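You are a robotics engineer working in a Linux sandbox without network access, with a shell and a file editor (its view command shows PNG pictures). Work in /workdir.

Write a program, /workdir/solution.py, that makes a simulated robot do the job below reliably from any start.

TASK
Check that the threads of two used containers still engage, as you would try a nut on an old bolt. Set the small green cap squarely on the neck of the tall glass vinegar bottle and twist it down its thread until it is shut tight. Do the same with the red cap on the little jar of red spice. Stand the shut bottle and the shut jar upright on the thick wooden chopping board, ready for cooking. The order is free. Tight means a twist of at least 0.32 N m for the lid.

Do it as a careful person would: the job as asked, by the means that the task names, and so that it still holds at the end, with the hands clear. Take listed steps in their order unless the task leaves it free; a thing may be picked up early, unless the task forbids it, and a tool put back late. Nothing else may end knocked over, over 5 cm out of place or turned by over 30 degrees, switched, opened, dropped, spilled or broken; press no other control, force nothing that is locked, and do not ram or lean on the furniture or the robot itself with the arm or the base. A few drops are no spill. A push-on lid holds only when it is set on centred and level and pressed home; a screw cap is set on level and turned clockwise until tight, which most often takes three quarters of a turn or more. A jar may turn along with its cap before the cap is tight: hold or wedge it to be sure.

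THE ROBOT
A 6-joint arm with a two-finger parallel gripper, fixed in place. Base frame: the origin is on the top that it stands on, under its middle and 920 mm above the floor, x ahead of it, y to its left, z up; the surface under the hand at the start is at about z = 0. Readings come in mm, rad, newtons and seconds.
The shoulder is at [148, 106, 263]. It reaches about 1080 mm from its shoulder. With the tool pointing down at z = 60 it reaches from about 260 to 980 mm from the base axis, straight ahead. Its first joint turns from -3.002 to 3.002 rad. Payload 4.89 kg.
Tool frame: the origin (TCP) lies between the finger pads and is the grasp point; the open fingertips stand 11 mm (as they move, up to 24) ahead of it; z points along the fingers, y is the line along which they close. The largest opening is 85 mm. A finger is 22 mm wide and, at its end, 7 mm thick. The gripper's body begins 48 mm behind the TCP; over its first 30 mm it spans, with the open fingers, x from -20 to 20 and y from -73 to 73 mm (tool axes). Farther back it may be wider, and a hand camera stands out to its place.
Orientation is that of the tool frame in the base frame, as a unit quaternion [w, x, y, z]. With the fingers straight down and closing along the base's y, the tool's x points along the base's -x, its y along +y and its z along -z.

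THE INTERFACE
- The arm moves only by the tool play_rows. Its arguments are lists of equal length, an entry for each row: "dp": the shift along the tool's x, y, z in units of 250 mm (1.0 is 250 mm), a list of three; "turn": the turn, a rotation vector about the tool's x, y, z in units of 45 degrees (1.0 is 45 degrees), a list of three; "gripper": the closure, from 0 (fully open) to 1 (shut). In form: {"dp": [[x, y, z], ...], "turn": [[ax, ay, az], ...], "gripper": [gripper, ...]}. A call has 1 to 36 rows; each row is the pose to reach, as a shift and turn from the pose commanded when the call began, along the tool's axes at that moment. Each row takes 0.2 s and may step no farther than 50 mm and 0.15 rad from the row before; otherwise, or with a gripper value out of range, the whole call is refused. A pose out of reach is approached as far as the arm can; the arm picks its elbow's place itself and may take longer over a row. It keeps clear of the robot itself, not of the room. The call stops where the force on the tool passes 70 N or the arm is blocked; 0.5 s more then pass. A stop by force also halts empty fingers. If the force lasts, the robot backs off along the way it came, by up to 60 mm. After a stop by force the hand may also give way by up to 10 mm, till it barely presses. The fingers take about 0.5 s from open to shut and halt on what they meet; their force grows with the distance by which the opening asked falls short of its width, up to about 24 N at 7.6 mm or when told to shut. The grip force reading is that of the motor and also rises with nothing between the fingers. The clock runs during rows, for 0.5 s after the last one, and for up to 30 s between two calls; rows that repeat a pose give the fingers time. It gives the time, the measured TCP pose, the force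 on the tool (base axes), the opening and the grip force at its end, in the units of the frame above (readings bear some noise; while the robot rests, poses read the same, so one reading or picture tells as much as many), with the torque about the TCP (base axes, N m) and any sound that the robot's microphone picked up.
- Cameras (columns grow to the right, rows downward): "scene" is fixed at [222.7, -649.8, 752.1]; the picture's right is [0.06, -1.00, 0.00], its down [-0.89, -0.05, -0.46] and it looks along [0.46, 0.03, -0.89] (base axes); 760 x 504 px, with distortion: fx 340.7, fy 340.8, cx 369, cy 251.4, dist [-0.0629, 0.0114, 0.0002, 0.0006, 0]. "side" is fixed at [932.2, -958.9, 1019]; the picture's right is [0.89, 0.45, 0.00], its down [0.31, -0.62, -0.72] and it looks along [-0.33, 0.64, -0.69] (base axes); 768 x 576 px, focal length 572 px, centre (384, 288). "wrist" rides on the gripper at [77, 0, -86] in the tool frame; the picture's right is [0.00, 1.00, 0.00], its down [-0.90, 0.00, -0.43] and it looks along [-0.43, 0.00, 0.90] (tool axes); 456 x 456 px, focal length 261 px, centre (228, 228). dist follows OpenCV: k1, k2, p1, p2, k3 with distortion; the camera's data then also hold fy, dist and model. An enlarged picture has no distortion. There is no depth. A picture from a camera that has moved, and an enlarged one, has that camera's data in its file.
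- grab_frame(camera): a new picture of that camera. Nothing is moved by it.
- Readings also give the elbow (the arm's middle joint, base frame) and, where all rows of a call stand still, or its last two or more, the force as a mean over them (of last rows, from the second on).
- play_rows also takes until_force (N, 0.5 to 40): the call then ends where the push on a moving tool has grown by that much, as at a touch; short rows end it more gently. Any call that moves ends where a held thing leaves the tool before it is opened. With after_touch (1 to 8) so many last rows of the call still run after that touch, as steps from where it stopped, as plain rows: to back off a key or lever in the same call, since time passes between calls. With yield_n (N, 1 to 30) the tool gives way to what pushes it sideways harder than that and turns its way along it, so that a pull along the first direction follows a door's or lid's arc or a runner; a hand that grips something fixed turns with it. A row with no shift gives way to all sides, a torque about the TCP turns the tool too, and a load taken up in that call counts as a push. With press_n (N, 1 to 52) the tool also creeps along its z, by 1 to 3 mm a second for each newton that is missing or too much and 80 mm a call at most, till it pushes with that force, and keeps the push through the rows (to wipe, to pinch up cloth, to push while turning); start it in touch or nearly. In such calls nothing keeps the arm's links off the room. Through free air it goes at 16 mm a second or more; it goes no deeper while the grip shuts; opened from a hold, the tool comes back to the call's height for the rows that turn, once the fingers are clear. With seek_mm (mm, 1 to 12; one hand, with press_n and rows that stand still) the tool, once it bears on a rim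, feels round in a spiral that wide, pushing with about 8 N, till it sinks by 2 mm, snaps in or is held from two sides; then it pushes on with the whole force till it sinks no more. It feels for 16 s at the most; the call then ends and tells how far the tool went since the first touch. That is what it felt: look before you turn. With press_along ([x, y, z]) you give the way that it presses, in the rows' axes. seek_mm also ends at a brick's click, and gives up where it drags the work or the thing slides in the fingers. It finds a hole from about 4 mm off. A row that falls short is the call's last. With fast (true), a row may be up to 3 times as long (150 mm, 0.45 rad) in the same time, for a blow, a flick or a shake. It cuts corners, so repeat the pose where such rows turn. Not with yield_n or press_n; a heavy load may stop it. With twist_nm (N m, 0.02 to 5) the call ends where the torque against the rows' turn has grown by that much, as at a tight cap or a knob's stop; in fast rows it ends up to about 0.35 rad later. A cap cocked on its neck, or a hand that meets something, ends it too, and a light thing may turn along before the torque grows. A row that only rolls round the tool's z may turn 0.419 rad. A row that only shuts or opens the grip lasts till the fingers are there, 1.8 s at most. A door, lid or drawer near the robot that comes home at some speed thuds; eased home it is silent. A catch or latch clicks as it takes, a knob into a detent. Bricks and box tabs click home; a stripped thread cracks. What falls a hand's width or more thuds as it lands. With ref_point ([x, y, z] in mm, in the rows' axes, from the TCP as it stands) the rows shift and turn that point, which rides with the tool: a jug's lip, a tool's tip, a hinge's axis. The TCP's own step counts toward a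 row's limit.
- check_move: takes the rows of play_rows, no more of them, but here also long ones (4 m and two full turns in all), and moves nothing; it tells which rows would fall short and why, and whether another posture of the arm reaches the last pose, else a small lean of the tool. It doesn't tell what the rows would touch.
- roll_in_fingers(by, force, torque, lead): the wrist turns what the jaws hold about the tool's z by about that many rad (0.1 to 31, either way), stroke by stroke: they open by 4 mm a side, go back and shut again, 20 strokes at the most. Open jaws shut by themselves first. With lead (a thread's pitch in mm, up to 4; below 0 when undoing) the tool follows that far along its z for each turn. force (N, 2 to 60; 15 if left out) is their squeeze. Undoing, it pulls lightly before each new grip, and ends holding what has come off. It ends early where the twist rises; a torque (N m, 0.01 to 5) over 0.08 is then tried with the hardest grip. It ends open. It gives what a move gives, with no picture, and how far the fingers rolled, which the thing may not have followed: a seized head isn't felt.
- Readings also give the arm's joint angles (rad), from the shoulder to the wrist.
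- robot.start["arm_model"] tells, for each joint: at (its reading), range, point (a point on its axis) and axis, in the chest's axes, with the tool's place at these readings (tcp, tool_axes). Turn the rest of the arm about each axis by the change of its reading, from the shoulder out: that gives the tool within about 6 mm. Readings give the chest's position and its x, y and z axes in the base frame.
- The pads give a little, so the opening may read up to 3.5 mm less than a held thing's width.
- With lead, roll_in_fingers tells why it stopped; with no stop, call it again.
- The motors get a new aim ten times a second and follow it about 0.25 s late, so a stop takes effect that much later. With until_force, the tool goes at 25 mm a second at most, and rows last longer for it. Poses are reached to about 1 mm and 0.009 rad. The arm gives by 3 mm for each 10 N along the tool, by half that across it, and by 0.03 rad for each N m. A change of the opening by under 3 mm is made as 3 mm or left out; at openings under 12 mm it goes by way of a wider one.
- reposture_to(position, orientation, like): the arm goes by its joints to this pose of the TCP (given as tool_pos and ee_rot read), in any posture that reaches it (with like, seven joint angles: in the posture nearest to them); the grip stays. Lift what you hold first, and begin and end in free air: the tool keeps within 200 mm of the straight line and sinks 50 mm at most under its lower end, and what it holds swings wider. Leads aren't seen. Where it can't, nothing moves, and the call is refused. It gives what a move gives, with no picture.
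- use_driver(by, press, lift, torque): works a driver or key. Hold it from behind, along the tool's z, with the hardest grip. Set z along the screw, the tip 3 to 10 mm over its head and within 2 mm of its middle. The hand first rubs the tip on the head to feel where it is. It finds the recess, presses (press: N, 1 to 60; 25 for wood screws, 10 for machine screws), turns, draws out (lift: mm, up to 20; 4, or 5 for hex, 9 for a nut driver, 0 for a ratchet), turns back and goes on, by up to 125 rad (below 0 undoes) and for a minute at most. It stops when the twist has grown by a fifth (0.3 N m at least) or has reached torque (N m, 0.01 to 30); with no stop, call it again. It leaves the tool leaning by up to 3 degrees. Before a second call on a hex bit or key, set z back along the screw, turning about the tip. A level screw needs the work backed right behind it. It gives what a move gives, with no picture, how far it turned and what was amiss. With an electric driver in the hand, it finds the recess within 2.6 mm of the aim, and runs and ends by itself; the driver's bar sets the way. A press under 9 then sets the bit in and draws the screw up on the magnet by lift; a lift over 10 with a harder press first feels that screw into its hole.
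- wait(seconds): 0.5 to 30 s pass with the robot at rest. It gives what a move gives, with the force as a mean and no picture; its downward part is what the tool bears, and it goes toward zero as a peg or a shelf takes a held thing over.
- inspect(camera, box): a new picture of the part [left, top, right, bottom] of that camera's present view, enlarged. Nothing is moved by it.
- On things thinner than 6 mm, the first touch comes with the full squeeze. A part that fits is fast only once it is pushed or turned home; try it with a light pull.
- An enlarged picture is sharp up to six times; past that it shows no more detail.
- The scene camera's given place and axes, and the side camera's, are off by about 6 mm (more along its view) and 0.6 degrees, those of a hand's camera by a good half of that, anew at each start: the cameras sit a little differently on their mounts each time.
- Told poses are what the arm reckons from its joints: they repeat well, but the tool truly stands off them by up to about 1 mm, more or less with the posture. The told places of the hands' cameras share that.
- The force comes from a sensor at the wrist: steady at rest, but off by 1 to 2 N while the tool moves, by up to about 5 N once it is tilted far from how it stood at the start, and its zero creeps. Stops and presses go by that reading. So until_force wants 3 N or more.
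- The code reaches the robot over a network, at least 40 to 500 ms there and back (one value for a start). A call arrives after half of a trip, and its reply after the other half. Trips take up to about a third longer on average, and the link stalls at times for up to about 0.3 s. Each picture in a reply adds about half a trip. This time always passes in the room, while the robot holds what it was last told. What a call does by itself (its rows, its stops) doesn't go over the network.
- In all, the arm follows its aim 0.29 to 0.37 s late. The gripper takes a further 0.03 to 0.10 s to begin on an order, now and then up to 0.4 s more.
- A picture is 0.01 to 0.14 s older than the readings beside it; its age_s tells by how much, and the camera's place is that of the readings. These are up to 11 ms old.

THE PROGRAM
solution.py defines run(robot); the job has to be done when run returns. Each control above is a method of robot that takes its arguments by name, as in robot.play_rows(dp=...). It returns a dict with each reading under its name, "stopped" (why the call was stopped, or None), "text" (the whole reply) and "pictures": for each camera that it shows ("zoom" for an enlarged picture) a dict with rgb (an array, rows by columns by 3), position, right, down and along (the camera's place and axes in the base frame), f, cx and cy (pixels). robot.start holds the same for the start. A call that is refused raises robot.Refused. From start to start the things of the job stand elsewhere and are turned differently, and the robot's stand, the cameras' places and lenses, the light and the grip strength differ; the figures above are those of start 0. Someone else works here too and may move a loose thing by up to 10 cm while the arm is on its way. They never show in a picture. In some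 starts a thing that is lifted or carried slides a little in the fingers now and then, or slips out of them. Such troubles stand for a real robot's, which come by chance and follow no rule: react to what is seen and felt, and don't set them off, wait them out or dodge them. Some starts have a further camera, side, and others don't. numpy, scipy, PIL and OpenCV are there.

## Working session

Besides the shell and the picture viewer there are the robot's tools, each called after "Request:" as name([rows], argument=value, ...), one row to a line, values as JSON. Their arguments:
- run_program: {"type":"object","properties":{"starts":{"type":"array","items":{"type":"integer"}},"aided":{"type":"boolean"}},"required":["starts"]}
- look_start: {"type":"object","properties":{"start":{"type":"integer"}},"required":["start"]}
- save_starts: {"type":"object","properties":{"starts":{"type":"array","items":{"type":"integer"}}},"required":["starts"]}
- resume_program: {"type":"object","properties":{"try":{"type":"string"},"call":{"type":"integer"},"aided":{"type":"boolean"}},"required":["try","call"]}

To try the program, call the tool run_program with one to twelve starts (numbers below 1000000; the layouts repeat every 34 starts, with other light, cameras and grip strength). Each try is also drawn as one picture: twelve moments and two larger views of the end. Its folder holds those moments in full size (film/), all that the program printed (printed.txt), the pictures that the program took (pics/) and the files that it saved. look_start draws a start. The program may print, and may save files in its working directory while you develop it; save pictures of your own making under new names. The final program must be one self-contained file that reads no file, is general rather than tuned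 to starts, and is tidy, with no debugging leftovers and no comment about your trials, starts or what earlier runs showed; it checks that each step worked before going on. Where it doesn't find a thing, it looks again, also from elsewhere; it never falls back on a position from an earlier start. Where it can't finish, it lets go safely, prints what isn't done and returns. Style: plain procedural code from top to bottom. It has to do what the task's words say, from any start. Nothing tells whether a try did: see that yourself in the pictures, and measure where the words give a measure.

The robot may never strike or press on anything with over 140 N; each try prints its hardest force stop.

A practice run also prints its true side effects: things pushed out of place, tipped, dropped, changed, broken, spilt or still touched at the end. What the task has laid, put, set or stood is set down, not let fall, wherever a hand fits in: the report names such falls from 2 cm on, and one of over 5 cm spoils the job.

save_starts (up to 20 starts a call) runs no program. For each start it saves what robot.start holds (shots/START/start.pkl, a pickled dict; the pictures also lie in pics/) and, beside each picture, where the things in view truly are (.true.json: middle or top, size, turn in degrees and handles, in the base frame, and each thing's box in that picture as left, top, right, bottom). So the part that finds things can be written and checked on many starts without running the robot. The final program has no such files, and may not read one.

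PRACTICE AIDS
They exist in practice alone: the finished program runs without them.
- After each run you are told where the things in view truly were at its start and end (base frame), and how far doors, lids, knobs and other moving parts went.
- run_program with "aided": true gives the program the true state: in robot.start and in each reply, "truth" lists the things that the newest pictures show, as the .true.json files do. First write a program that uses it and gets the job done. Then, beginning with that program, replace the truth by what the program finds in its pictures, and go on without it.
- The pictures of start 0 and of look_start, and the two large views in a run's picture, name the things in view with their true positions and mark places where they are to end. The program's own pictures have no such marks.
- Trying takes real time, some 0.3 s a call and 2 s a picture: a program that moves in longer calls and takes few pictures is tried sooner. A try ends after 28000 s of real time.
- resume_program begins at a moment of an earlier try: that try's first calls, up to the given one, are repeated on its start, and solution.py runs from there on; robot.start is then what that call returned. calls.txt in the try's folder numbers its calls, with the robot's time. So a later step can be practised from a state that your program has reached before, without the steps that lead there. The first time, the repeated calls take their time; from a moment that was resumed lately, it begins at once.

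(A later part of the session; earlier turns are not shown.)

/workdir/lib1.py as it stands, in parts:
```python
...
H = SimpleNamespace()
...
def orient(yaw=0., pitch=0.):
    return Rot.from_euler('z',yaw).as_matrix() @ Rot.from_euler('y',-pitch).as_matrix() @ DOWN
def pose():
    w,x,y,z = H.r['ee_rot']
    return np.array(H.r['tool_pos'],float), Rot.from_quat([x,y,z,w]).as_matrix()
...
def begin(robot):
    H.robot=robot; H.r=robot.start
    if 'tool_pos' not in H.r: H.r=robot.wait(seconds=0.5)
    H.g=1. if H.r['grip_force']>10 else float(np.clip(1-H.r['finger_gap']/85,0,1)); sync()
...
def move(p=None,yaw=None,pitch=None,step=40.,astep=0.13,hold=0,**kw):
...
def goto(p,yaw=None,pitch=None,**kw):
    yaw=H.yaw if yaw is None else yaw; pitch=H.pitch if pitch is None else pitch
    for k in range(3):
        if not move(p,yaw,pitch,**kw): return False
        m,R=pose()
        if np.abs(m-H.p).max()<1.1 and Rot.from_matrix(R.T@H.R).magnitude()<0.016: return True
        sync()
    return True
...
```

```bash
cd /workdir
cat lib1.py > solution.py; cat >> solution.py <<'E'
def project(cam,P):
    d=np.asarray(P,float)-cam['position']
    z=d@cam['along']
    return np.stack([cam['cx']+cam['f']*(d@cam['right'])/z, cam['cy']+cam['f']*(d@cam['down'])/z],-1)
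def run(robot):
    begin(robot); H.g=0.
    D={'survey':[], 'close':[]}; T={}
    def upd(r):
        for t in r['truth']:
            n=t['name']
            if n=='lid': n='red' if t['size'][0]>35 else 'green'
            T[n]=t
    upd(robot.start)
    for p,yaw,pitch in [((400,-330,450),-1.57,0),((400,-130,450),-0.5,0),((450,60,450),0,0),((650,-160,450),0,0.15),((700,100,450),0,0.3),((830,-60,450),0,0.45)]:
        goto(p,yaw,pitch)
        r=robot.grab_frame(camera='wrist'); upd(r)
        D['survey'].append((r['pictures']['wrist'],dict(T)))
    last=r['pictures']['wrist']
    def zoom(P,half):
        p,R=pose(); a=np.radians(25.5)
        cam=dict(position=p+R@[77,0,-86],right=R[:,1],down=R@[-np.cos(a),0,-np.sin(a)],along=R@[-np.sin(a),0,np.cos(a)],f=261,cx=228,cy=228)
        u,v=project(cam,P)
        r=robot.inspect(camera='wrist',box=[int(u-half),int(v-half),int(u-half)+2*half,int(v-half)+2*half]); upd(r)
        return r['pictures']['zoom']
    for n,zt,zl,half in [('vinegar bottle',215,338,50),('green',9,270,45),('spice jar',75,205,57),('red',9,270,45)]:
        if n not in T: print('no',n); continue
        x,y,_=T[n]['centre']
        if n=='vinegar bottle' and np.hypot(x,y)>890:
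            az=np.arctan2(y,x-60)
            for back,pitch in ((200,0.6),(110,0.87)):
                R=orient(az,pitch)
                ok=goto(np.array([x,y,203])-R[:,2]*back,az,pitch)
                D['close'].append(('far',zoom([x,y,zt],half),dict(T),pose()))
            move(H.p+[-60,0,100]); continue
        move([H.p[0],H.p[1],max(H.p[2],340)]); goto([x,y,340],1.3,0)
        for yaw in (1.3,1.3-np.pi):
            goto([x,y,zl],yaw,0)
            D['close'].append((n,zoom([x,y,zt],half),dict(T),pose()))
    pickle.dump(D,open('data.pkl','wb'))
E
```

```text
(no output)
```

Request:
run_program(starts=[0,4,6,7,8,10,11,15,16,21,22,31], aided=true)

```text
start 0: the program ran to its end; ended at 67 s after 39 calls; force stops 0; side effects: none; picture: runs/016_start0/film.png
truly, at the start (base frame, mm): vinegar bottle middle [1021.0, 5.0, 117.0], turned 128.0 degrees; spice jar middle [573.0, -82.0, 50.0], turned 140.0 degrees; chopping board middle [322.0, -460.0, 20.0], turned 180.0 degrees; peeled potato middle [469.0, -340.0, 63.0], turned -161.0 degrees; lid middle [680.0, -100.0, 9.0], turned 180.0 degrees
truly, at the end (base frame, mm): vinegar bottle middle [1021.0, 5.0, 117.0], turned 128.0 degrees; spice jar middle [573.0, -82.0, 50.0], turned 140.0 degrees; chopping board middle [322.0, -460.0, 20.0], turned 180.0 degrees; lid middle [430.0, -100.0, 9.0], turned 180.0 degrees; peeled potato middle [469.0, -340.0, 63.0], turned -161.0 degrees; lid middle [680.0, -100.0, 9.0], turned 180.0 degrees; glass water bowl middle [332.0, -460.0, 83.0], turned 180.0 degrees

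start 4: the program ran to its end; ended at 61 s after 35 calls; force stops 0; side effects: none; picture: runs/016_start4/film.png
truly, at the start (base frame, mm): vinegar bottle middle [965.0, 111.0, 117.0], turned 167.0 degrees; spice jar middle [882.0, -39.0, 50.0], turned 92.0 degrees; chopping board middle [472.0, -410.0, 20.0], turned 180.0 degrees
truly, at the end (base frame, mm): vinegar bottle middle [965.0, 111.0, 117.0], turned 167.0 degrees; spice jar middle [882.0, -39.0, 50.0], turned 92.0 degrees; chopping board middle [472.0, -410.0, 20.0], turned 180.0 degrees; lid middle [580.0, -50.0, 9.0], turned 180.0 degrees; peeled potato middle [619.0, -290.0, 63.0], turned -161.0 degrees; lid middle [830.0, -50.0, 9.0], turned 180.0 degrees; glass water bowl middle [482.0, -410.0, 83.0], turned -180.0 degrees

start 6: the program ran to its end; ended at 65 s after 36 calls; force stops 0; side effects: none; picture: runs/016_start6/film.png
truly, at the start (base frame, mm): vinegar bottle middle [1058.0, -44.0, 117.0], turned -76.0 degrees; spice jar middle [636.0, -157.0, 50.0], turned 154.0 degrees; chopping board middle [422.0, -460.0, 20.0], turned 180.0 degrees; glass water bowl middle [432.0, -460.0, 83.0], turned -180.0 degrees; peeled potato middle [569.0, -340.0, 63.0], turned -161.0 degrees
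truly, at the end (base frame, mm): vinegar bottle middle [1058.0, -44.0, 117.0], turned -76.0 degrees; spice jar middle [636.0, -157.0, 50.0], turned 154.0 degrees; chopping board middle [422.0, -460.0, 20.0], turned 180.0 degrees; lid middle [530.0, -100.0, 9.0], turned 180.0 degrees; peeled potato middle [569.0, -340.0, 63.0], turned -161.0 degrees; lid middle [780.0, -100.0, 9.0], turned 180.0 degrees; glass water bowl middle [432.0, -460.0, 83.0], turned -180.0 degrees
truly, parts that move: cloth drawer slides from 0 (shut) to 350 (open) mm: 0 at the start, 0 to 0 on the way, 0 at the end

start 7: the program ran to its end; ended at 66 s after 40 calls; force stops 0; side effects: none; picture: runs/016_start7/film.png
truly, at the start (base frame, mm): vinegar bottle middle [940.0, -45.0, 117.0], turned -65.0 degrees; spice jar middle [824.0, -2.0, 50.0], turned 133.0 degrees; chopping board middle [422.0, -460.0, 20.0], turned 180.0 degrees; glass water bowl middle [432.0, -460.0, 83.0], turned -180.0 degrees; potato middle [95.0, -448.0, 88.0], turned -85.0 degrees; potato middle [84.0, -375.0, 72.0], turned 136.0 degrees; potato middle [43.0, -475.0, 77.0], turned 123.0 degrees; peeled potato middle [569.0, -340.0, 63.0], turned -161.0 degrees; potato middle [-6.0, -397.0, 83.0], turned -88.0 degrees; large glass bowl middle [16.0, -408.0, 59.0], turned 180.0 degrees; potato middle [11.0, -361.0, 34.0], turned -175.0 degrees; potato middle [18.0, -430.0, 34.0], turned 171.0 degrees
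truly, at the end (base frame, mm): vinegar bottle middle [940.0, -45.0, 117.0], turned -65.0 degrees; spice jar middle [824.0, -2.0, 50.0], turned 133.0 degrees; chopping board middle [422.0, -460.0, 20.0], turned 180.0 degrees; lid middle [530.0, -100.0, 9.0], turned 180.0 degrees; peeled potato middle [569.0, -340.0, 63.0], turned -161.0 degrees; lid middle [780.0, -100.0, 9.0], turned 180.0 degrees; glass water bowl middle [432.0, -460.0, 83.0], turned -180.0 degrees

start 8: the program ran to its end; ended at 62 s after 37 calls; force stops 0; side effects: none; picture: runs/016_start8/film.png
truly, at the start (base frame, mm): vinegar bottle middle [1085.0, -131.0, 117.0], turned 64.0 degrees; spice jar middle [693.0, -9.0, 50.0], turned 120.0 degrees; chopping board middle [422.0, -460.0, 20.0], turned 180.0 degrees; peeled potato middle [569.0, -340.0, 63.0], turned -161.0 degrees; glass water bowl middle [432.0, -460.0, 83.0], turned -180.0 degrees; lid middle [530.0, -100.0, 9.0], turned 180.0 degrees
truly, at the end (base frame, mm): vinegar bottle middle [1085.0, -131.0, 117.0], turned 64.0 degrees; spice jar middle [693.0, -9.0, 50.0], turned 120.0 degrees; chopping board middle [422.0, -460.0, 20.0], turned 180.0 degrees; lid middle [530.0, -100.0, 9.0], turned 180.0 degrees; peeled potato middle [569.0, -340.0, 63.0], turned -161.0 degrees; lid middle [780.0, -100.0, 9.0], turned 180.0 degrees; glass water bowl middle [432.0, -460.0, 83.0], turned -180.0 degrees

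start 10: the program ran to its end; ended at 62 s after 35 calls; force stops 0; side effects: none; picture: runs/016_start10/film.png
truly, at the start (base frame, mm): vinegar bottle middle [1067.0, 6.0, 117.0], turned 110.0 degrees; spice jar middle [617.0, 103.0, 50.0], turned -18.0 degrees; chopping board middle [422.0, -410.0, 20.0], turned 180.0 degrees
truly, at the end (base frame, mm): vinegar bottle middle [1067.0, 6.0, 117.0], turned 110.0 degrees; spice jar middle [617.0, 103.0, 50.0], turned -18.0 degrees; chopping board middle [422.0, -410.0, 20.0], turned 180.0 degrees; lid middle [530.0, -50.0, 9.0], turned 180.0 degrees; peeled potato middle [569.0, -290.0, 63.0], turned -161.0 degrees; lid middle [780.0, -50.0, 9.0], turned 180.0 degrees; glass water bowl middle [432.0, -410.0, 83.0], turned -180.0 degrees

start 11: the program ran to its end; ended at 72 s after 36 calls; force stops 0; side effects: none; picture: runs/016_start11/film.png
truly, at the start (base frame, mm): vinegar bottle middle [789.0, -9.0, 117.0], turned 53.0 degrees; spice jar middle [573.0, -185.0, 50.0], turned -62.0 degrees; chopping board middle [422.0, -460.0, 20.0], turned 180.0 degrees; glass water bowl middle [432.0, -460.0, 83.0], turned -180.0 degrees; potato middle [95.0, -448.0, 88.0], turned -85.0 degrees; potato middle [84.0, -375.0, 72.0], turned 136.0 degrees
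truly, at the end (base frame, mm): vinegar bottle middle [789.0, -9.0, 117.0], turned 53.0 degrees; spice jar middle [573.0, -185.0, 50.0], turned -62.0 degrees; chopping board middle [422.0, -460.0, 20.0], turned 180.0 degrees; lid middle [530.0, -100.0, 9.0], turned 180.0 degrees; peeled potato middle [569.0, -340.0, 63.0], turned -161.0 degrees; lid middle [780.0, -100.0, 9.0], turned 180.0 degrees; glass water bowl middle [432.0, -460.0, 83.0], turned -180.0 degrees

start 15: the program ran to its end; ended at 81 s after 36 calls; force stops 0; side effects: none; picture: runs/016_start15/film.png
truly, at the start (base frame, mm): vinegar bottle middle [704.0, -23.0, 117.0], turned -92.0 degrees; spice jar middle [638.0, -106.0, 50.0], turned 82.0 degrees; chopping board middle [372.0, -460.0, 20.0], turned 180.0 degrees; peeled potato middle [519.0, -340.0, 63.0], turned -161.0 degrees; glass water bowl middle [382.0, -460.0, 83.0], turned -180.0 degrees; lid middle [480.0, -100.0, 9.0], turned 180.0 degrees
truly, at the end (base frame, mm): vinegar bottle middle [704.0, -23.0, 117.0], turned -92.0 degrees; spice jar middle [638.0, -106.0, 50.0], turned 82.0 degrees; chopping board middle [372.0, -460.0, 20.0], turned 180.0 degrees; lid middle [480.0, -100.0, 9.0], turned 180.0 degrees; peeled potato middle [519.0, -340.0, 63.0], turned -161.0 degrees; lid middle [730.0, -100.0, 9.0], turned 180.0 degrees; glass water bowl middle [382.0, -460.0, 83.0], turned -180.0 degrees

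start 16: the program ran to its end; ended at 80 s after 36 calls; force stops 0; side effects: none; picture: runs/016_start16/film.png
truly, at the start (base frame, mm): vinegar bottle middle [789.0, 66.0, 117.0], turned -69.0 degrees; spice jar middle [463.0, -180.0, 50.0], turned -4.0 degrees; chopping board middle [372.0, -460.0, 20.0], turned 180.0 degrees
truly, at the end (base frame, mm): vinegar bottle middle [789.0, 66.0, 117.0], turned -69.0 degrees; spice jar middle [463.0, -180.0, 50.0], turned -4.0 degrees; chopping board middle [372.0, -460.0, 20.0], turned 180.0 degrees; lid middle [480.0, -100.0, 9.0], turned 180.0 degrees; peeled potato middle [519.0, -340.0, 63.0], turned -161.0 degrees; lid middle [730.0, -100.0, 9.0], turned 180.0 degrees; glass water bowl middle [382.0, -460.0, 83.0], turned -180.0 degrees

start 21: the program ran to its end; ended at 64 s after 35 calls; force stops 0; side effects: none; picture: runs/016_start21/film.png
truly, at the start (base frame, mm): vinegar bottle middle [1112.0, -6.0, 117.0], turned 109.0 degrees; spice jar middle [491.0, -25.0, 50.0], turned -66.0 degrees; chopping board middle [472.0, -460.0, 20.0], turned 180.0 degrees; lid middle [580.0, -100.0, 9.0], turned 180.0 degrees
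truly, at the end (base frame, mm): vinegar bottle middle [1112.0, -6.0, 117.0], turned 109.0 degrees; spice jar middle [491.0, -25.0, 50.0], turned -66.0 degrees; chopping board middle [472.0, -460.0, 20.0], turned 180.0 degrees; lid middle [580.0, -100.0, 9.0], turned 180.0 degrees; peeled potato middle [619.0, -340.0, 63.0], turned -161.0 degrees; lid middle [830.0, -100.0, 9.0], turned 180.0 degrees; glass water bowl middle [482.0, -460.0, 83.0], turned -180.0 degrees

start 22: the program ran to its end; ended at 80 s after 36 calls; force stops 0; side effects: none; picture: runs/016_start22/film.png
truly, at the start (base frame, mm): vinegar bottle middle [850.0, -8.0, 117.0], turned -42.0 degrees; spice jar middle [755.0, -162.0, 50.0], turned 73.0 degrees; chopping board middle [372.0, -460.0, 20.0], turned 180.0 degrees; glass water bowl middle [382.0, -460.0, 83.0], turned 180.0 degrees; peeled potato middle [519.0, -340.0, 63.0], turned -161.0 degrees
truly, at the end (base frame, mm): vinegar bottle middle [850.0, -8.0, 117.0], turned -42.0 degrees; spice jar middle [755.0, -162.0, 50.0], turned 73.0 degrees; chopping board middle [372.0, -460.0, 20.0], turned 180.0 degrees; lid middle [480.0, -100.0, 9.0], turned 180.0 degrees; peeled potato middle [519.0, -340.0, 63.0], turned -161.0 degrees; lid middle [730.0, -100.0, 9.0], turned 180.0 degrees; glass water bowl middle [382.0, -460.0, 83.0], turned 180.0 degrees

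start 31: the program ran to its end; ended at 78 s after 36 calls; force stops 0; side effects: none; picture: runs/016_start31/film.png
truly, at the start (base frame, mm): vinegar bottle middle [740.0, 20.0, 117.0], turned -131.0 degrees; spice jar middle [704.0, -149.0, 50.0], turned -74.0 degrees; chopping board middle [422.0, -460.0, 20.0], turned 180.0 degrees
truly, at the end (base frame, mm): vinegar bottle middle [740.0, 20.0, 117.0], turned -131.0 degrees; spice jar middle [704.0, -149.0, 50.0], turned -74.0 degrees; chopping board middle [422.0, -460.0, 20.0], turned 180.0 degrees; lid middle [530.0, -100.0, 9.0], turned 180.0 degrees; peeled potato middle [569.0, -340.0, 63.0], turned -161.0 degrees; lid middle [780.0, -100.0, 9.0], turned 180.0 degrees; glass water bowl middle [432.0, -460.0, 83.0], turned -180.0 degrees
```

```bash
cd /workdir; ls runs/*/data.pkl; cat runs/02[0-7]*/printed.txt | head
```

```text
runs/016_start0/data.pkl
runs/016_start10/data.pkl
runs/016_start11/data.pkl
runs/016_start15/data.pkl
runs/016_start16/data.pkl
runs/016_start21/data.pkl
runs/016_start22/data.pkl
runs/016_start31/data.pkl
runs/016_start4/data.pkl
runs/016_start6/data.pkl
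runs/016_start7/data.pkl
runs/016_start8/data.pklcat: 'runs/02[0-7]*/printed.txt': No such file or directory
```

```bash
cd /workdir; ls; cat lib1.py; cat mont.py; cat truth_util.py; cat last
```

```text
last
lastb
lib0.py
lib1.py
mont.py
pics
runs
shots
solution.py
start0
truth_util.py
v
import numpy as np, cv2, pickle, time
from scipy.spatial.transform import Rotation as Rot
np.set_printoptions(precision=1, suppress=True, linewidth=200)
from types import SimpleNamespace
H = SimpleNamespace()
DOWN = np.diag([-1.,1,-1])
def orient(yaw=0., pitch=0.):
    return Rot.from_euler('z',yaw).as_matrix() @ Rot.from_euler('y',-pitch).as_matrix() @ DOWN
def pose():
    w,x,y,z = H.r['ee_rot']
    return np.array(H.r['tool_pos'],float), Rot.from_quat([x,y,z,w]).as_matrix()
def sync():
    H.p,H.R=pose()
    q=H.r['joint angles']
    yaw=np.arctan2(-H.R[0,1],H.R[1,1])
    H.yaw=yaw+2*np.pi*np.round((q[0]-q[6]-yaw)/(2*np.pi))
    H.pitch=np.arctan2(H.R[0,2]*np.cos(yaw)+H.R[1,2]*np.sin(yaw),-H.R[2,2])
def begin(robot):
    H.robot=robot; H.r=robot.start
    if 'tool_pos' not in H.r: H.r=robot.wait(seconds=0.5)
    H.g=1. if H.r['grip_force']>10 else float(np.clip(1-H.r['finger_gap']/85,0,1)); sync()
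def play(path,**kw):
    dp=[(H.R.T@(p-H.p)/250).tolist() for p,y,t in path]
    turn=[(Rot.from_matrix(H.R.T@orient(y,t)).as_rotvec()/(np.pi/4)).tolist() for p,y,t in path]
    H.r=H.robot.play_rows(dp=dp,turn=turn,gripper=[H.g]*len(path),**kw)
    H.p,H.yaw,H.pitch=path[-1]; H.R=orient(H.yaw,H.pitch)
    if H.r['stopped'] or 'out of reach' in H.r['text']:
        sync(); return False
    return True
def move(p=None,yaw=None,pitch=None,step=40.,astep=0.13,hold=0,**kw):
    p=H.p if p is None else np.array(p,float)
    yaw=H.yaw if yaw is None else yaw; pitch=H.pitch if pitch is None else pitch
    p0,y0,t0=H.p,H.yaw,H.pitch
    n=int(max(1,np.ceil(np.linalg.norm(p-p0)/step),np.ceil(np.hypot(yaw-y0,pitch-t0)/astep)))
    path=[(p0+(p-p0)*f,y0+(yaw-y0)*f,t0+(pitch-t0)*f) for f in [(i+1)/n for i in range(n)]+[1]*hold]
    for i in range(0,len(path),36):
        if not play(path[i:i+36],**kw): return False
    return True
def goto(p,yaw=None,pitch=None,**kw):
    yaw=H.yaw if yaw is None else yaw; pitch=H.pitch if pitch is None else pitch
    for k in range(3):
        if not move(p,yaw,pitch,**kw): return False
        m,R=pose()
        if np.abs(m-H.p).max()<1.1 and Rot.from_matrix(R.T@H.R).magnitude()<0.016: return True
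        sync()
    return True
def grip(g,n=1):
    H.g=g
    H.r=H.robot.play_rows(dp=[[0,0,0]]*n,turn=[[0,0,0]]*n,gripper=[g]*n)
def near(name,xy,r=None):
    c=[t for t in (r or H.r).get('truth',[]) if t['name']==name]
    if not c: return None
    return min(c,key=lambda t:np.hypot(t['centre'][0]-xy[0],t['centre'][1]-xy[1]))
def brief(tag,name=None):
    name=name or getattr(H,'name','spice jar')
    r=H.r; p,R=pose()
    j=near(name,p); l=near('lid',p)
    s=''
    if j and l: s='J %s y%d t%d L %s t%d rel %d'%(j['centre'],j['yaw'],j['tilt'],l['centre'],l['tilt'],(l['yaw']-j['yaw'])%360)
    print(tag,'p',p,'yaw %.2f'%np.arctan2(-R[0,1],R[1,1]),'F',r['ft_force'],'M',r['moment'],'gap',r['finger_gap'],s,(r['stopped'] or '')[:70], 'OOR' if 'out of reach' in r['text'] else '')
import cv2,glob,numpy as np,sys
d=sorted(glob.glob('runs/*'))[-1] if len(sys.argv)<2 or sys.argv[1]=='-' else sys.argv[1]
pat=sys.argv[2] if len(sys.argv)>2 else '*'
sz=int(sys.argv[3]) if len(sys.argv)>3 else 456
fs=sorted(f for f in glob.glob(f'{d}/pics/{pat}.png') if '000_' not in f)
ims=[]
for f in fs:
    i=cv2.imread(f); s=sz/max(i.shape[:2]); i=cv2.resize(i,None,fx=s,fy=s,interpolation=cv2.INTER_AREA); o=np.zeros((sz,sz,3),np.uint8); o[:i.shape[0],:i.shape[1]]=i[:sz,:sz]
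    cv2.putText(o,f.split('/')[-1][:-4],(3,14),0,0.45,(0,255,255),1); ims.append(o)
n=min(len(ims),max(1,1400//sz))
while len(ims)%n: ims.append(ims[0]*0)
cv2.imwrite('v/a.jpg',np.vstack([np.hstack(ims[i:i+n]) for i in range(0,len(ims),n)]))
import json,glob,pickle
def truth(s):
    T={}
    for f in glob.glob(f'shots/{s}/pics/*.true.json'):
        for t in json.load(open(f))['things']:
            T.setdefault((t['name'],tuple(t['centre'])),t)
    return list(T.values())
def start(s): return pickle.load(open(f'shots/{s}/start.pkl','rb'))
#!/bin/bash
d=$(ls -d runs/* | tail -1); echo $d; cat $d/printed.txt | sed -e "s/'name': //; s/'centre': //; s/foot_top_z/ftz/; s/\.0\b//g" | cut -c1-${1:-220}
```

```bash
cd /workdir; sed -n '/^def run/,$p' solution.py; ls runs | tail -30; nproc; free -g
```

```text
def run(robot):
    begin(robot); H.g=0.
    D={'survey':[], 'close':[]}; T={}
    def upd(r):
        for t in r['truth']:
            n=t['name']
            if n=='lid': n='red' if t['size'][0]>35 else 'green'
            T[n]=t
    upd(robot.start)
    for p,yaw,pitch in [((400,-330,450),-1.57,0),((400,-130,450),-0.5,0),((450,60,450),0,0),((650,-160,450),0,0.15),((700,100,450),0,0.3),((830,-60,450),0,0.45)]:
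        goto(p,yaw,pitch)
        r=robot.grab_frame(camera='wrist'); upd(r)
        D['survey'].append((r['pictures']['wrist'],dict(T)))
    last=r['pictures']['wrist']
    def zoom(P,half):
        p,R=pose(); a=np.radians(25.5)
        cam=dict(position=p+R@[77,0,-86],right=R[:,1],down=R@[-np.cos(a),0,-np.sin(a)],along=R@[-np.sin(a),0,np.cos(a)],f=261,cx=228,cy=228)
        u,v=project(cam,P)
        r=robot.inspect(camera='wrist',box=[int(u-half),int(v-half),int(u-half)+2*half,int(v-half)+2*half]); upd(r)
        return r['pictures']['zoom']
    for n,zt,zl,half in [('vinegar bottle',215,338,50),('green',9,270,45),('spice jar',75,205,57),('red',9,270,45)]:
        if n not in T: print('no',n); continue
        x,y,_=T[n]['centre']
        if n=='vinegar bottle' and np.hypot(x,y)>890:
            az=np.arctan2(y,x-60)
            for back,pitch in ((200,0.6),(110,0.87)):
                R=orient(az,pitch)
                ok=goto(np.array([x,y,203])-R[:,2]*back,az,pitch)
                D['close'].append(('far',zoom([x,y,zt],half),dict(T),pose()))
            move(H.p+[-60,0,100]); continue
        move([H.p[0],H.p[1],max(H.p[2],340)]); goto([x,y,340],1.3,0)
        for yaw in (1.3,1.3-np.pi):
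            goto([x,y,zl],yaw,0)
            D['close'].append((n,zoom([x,y,zt],half),dict(T),pose()))
    pickle.dump(D,open('data.pkl','wb'))
003_start9
004_start9
005_start9
006_start9
007_start9
008_start9
009_start9
010_start9
011_start9
012_start9
013_start9
014_start32
015_start9
016_start0
016_start10
016_start11
016_start15
016_start16
016_start21
016_start22
016_start31
016_start4
016_start6
016_start7
016_start8
2
               total        used        free      shared  buff/cache   available
Mem:               3           0           3           0           0           3
Swap:              0           0           0
```

```bash
cd /workdir; cat > show.py <<'E'
import pickle,sys,cv2,numpy as np
S=[0,4,6,7,8,10,11,15,16,21,22,31]
def load(s): return pickle.load(open(f'runs/016_start{s}/data.pkl','rb'))
def sheet(ims,n,sz,fn='v/a.jpg'):
    ims=[cv2.resize(np.ascontiguousarray(i[...,::-1]),(sz,sz) if np.isscalar(sz) else sz,interpolation=cv2.INTER_AREA) for i in ims]
    while len(ims)%n: ims.append(ims[0]*0)
    cv2.imwrite(fn,np.vstack([np.hstack(ims[i:i+n]) for i in range(0,len(ims),n)]),[1,92])
E
python -c "
from show import *
ims=[]
for s in (0,15):
    ims+=[p['rgb'] for p,T in load(s)['survey']]
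sheet(ims,4,400)
ims=[]
for s in (0,4,6):
    c=load(s)['close']; print([k[0] for k in c]); ims+=[k[1]['rgb'] for k in c]
sheet(ims,6,260,'v/b.jpg')
print({k:v for k,v in load(0)['survey'][0][0].items() if k!='rgb'})
"
```

```text
['far', 'far', 'green', 'green', 'spice jar', 'spice jar', 'red', 'red']
['far', 'far', 'green', 'green', 'spice jar', 'spice jar', 'red', 'red']
['far', 'far', 'green', 'green', 'spice jar', 'spice jar', 'red', 'red']
{'position': array([ 399.7, -254.3,  535.3]), 'right': array([ 1.0e+00, -2.6e-03, -3.0e-04]), 'down': array([-0.0023, -0.9032,  0.4292]), 'along': array([-0.0014, -0.4292, -0.9032]), 'f': 260.6, 'cx': 228.0, 'cy': 228.0, 'age_s': 0.042}
```

View /workdir/v/a.jpg

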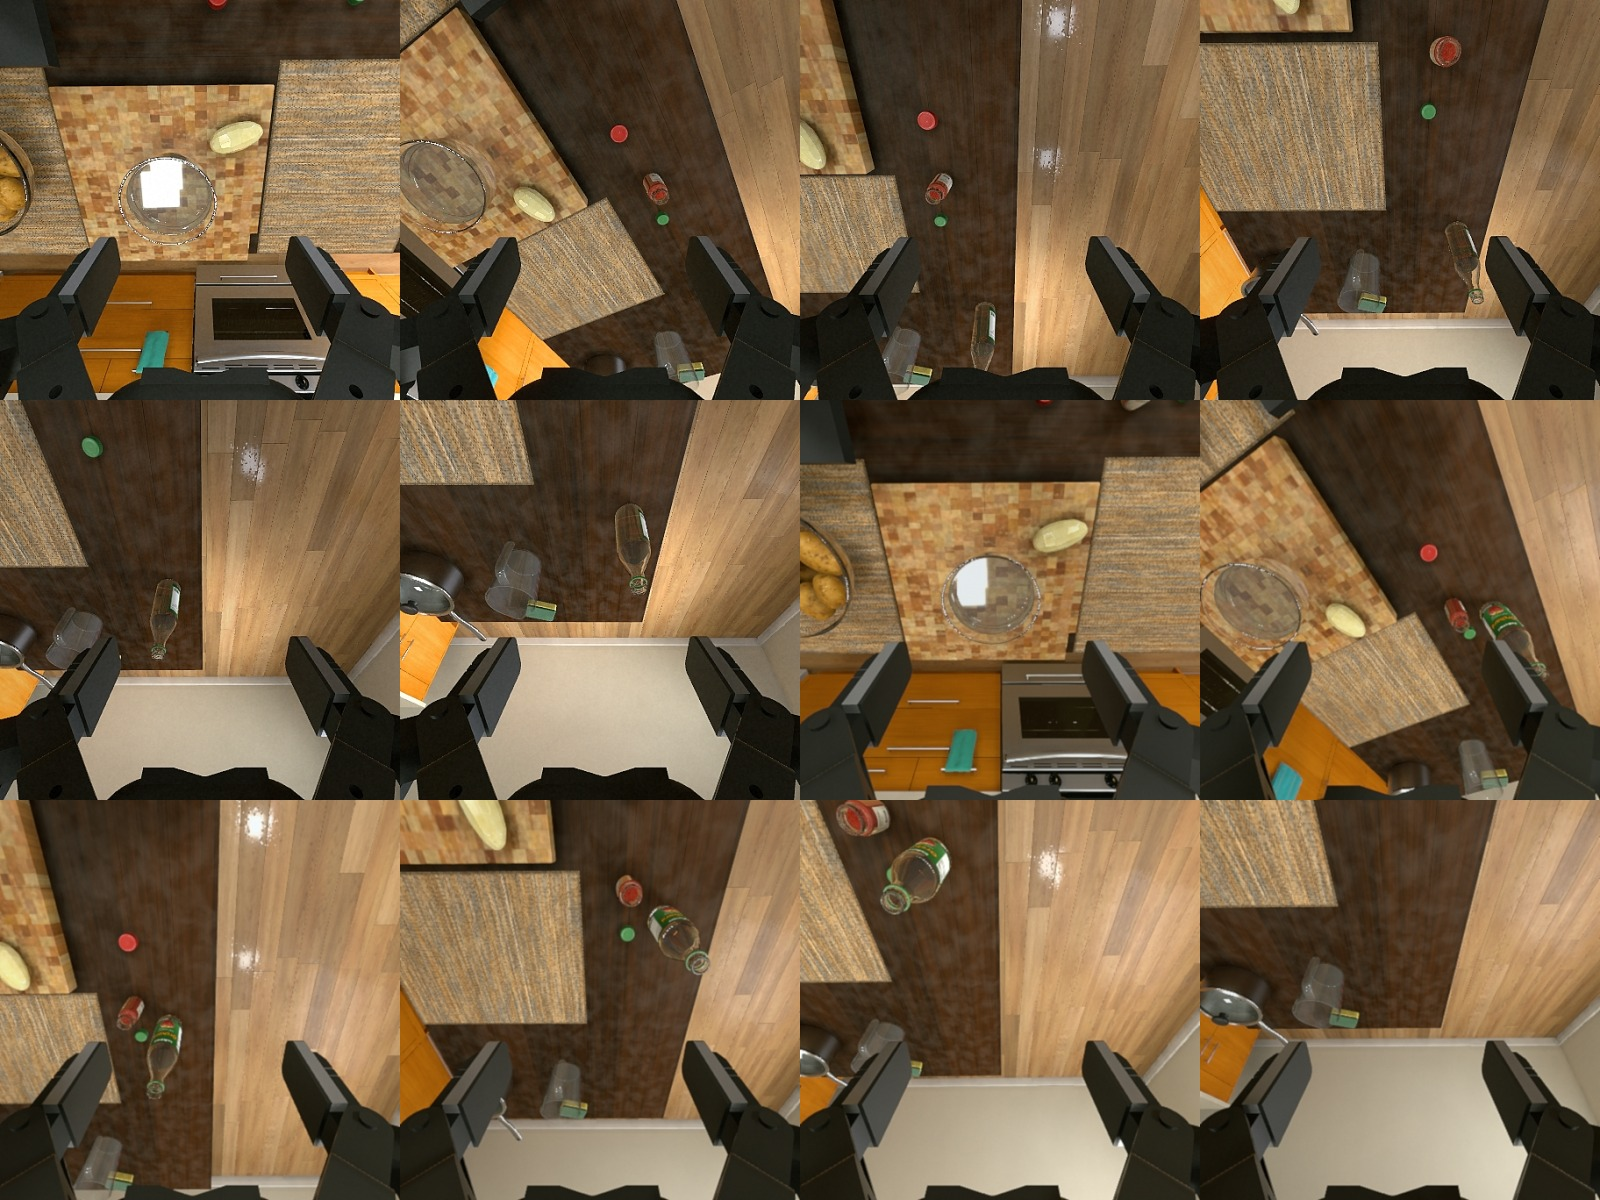

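View /workdir/v/b.jpg

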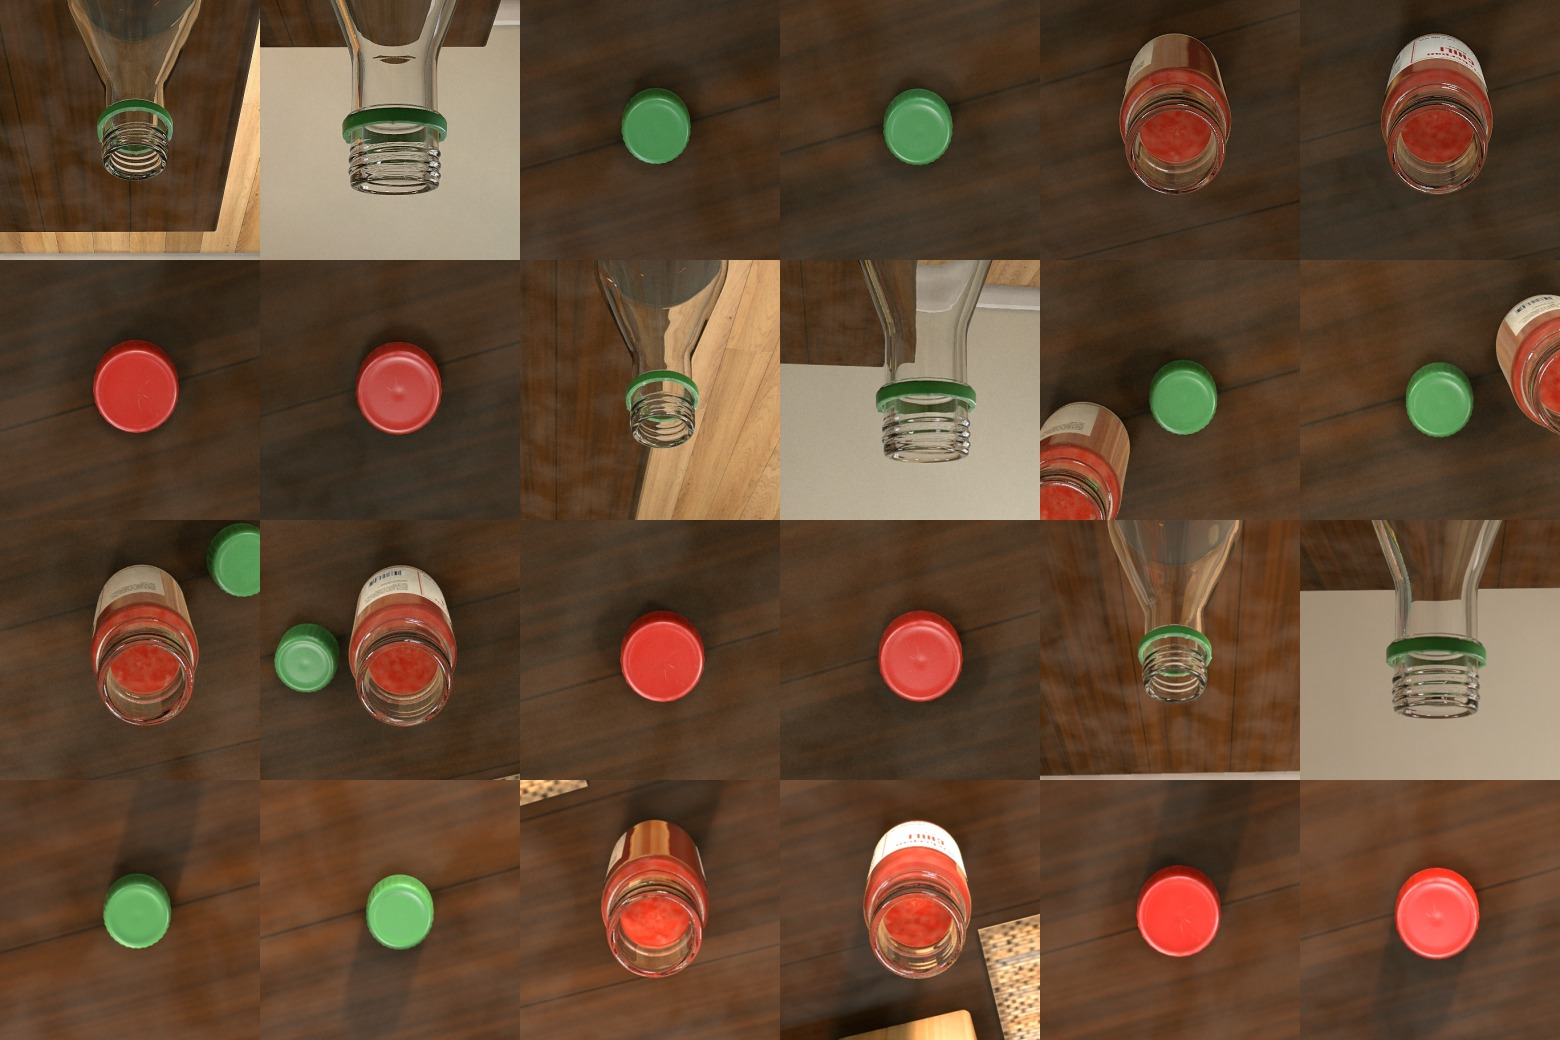

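```bash
cd /workdir; cat > t1.py <<'E'
from show import *
def redness(rgb):
    r,g,b=np.moveaxis(cv2.GaussianBlur(rgb.astype(np.float32),(0,0),0.7),2,0)
    return np.minimum(r-g,r-2*g+b)/(r+20)
def greenness(rgb):
    r,g,b=np.moveaxis(cv2.GaussianBlur(rgb.astype(np.float32),(0,0),0.7),2,0)
    return (g-np.maximum(r,b))/(g+20)
ims=[]
for s in S:
    D=load(s)
    for k in (2,4):
        p=D['survey'][k][0]['rgb']
        o=p//3
        o[...,0]=np.maximum(o[...,0],np.clip((redness(p)-0.2)/0.3,0,1)*255)
        o[...,1]=np.maximum(o[...,1],np.clip((greenness(p)-0.0)/0.2,0,1)*255)
        ims.append(o[:400,100:400])
sheet(ims,8,(210,280))
sheet([load(s)['survey'][0][0]['rgb'][:330] for s in S],4,(400,290),'v/b.jpg')
E
python t1.py
```

```text
(no output)
```

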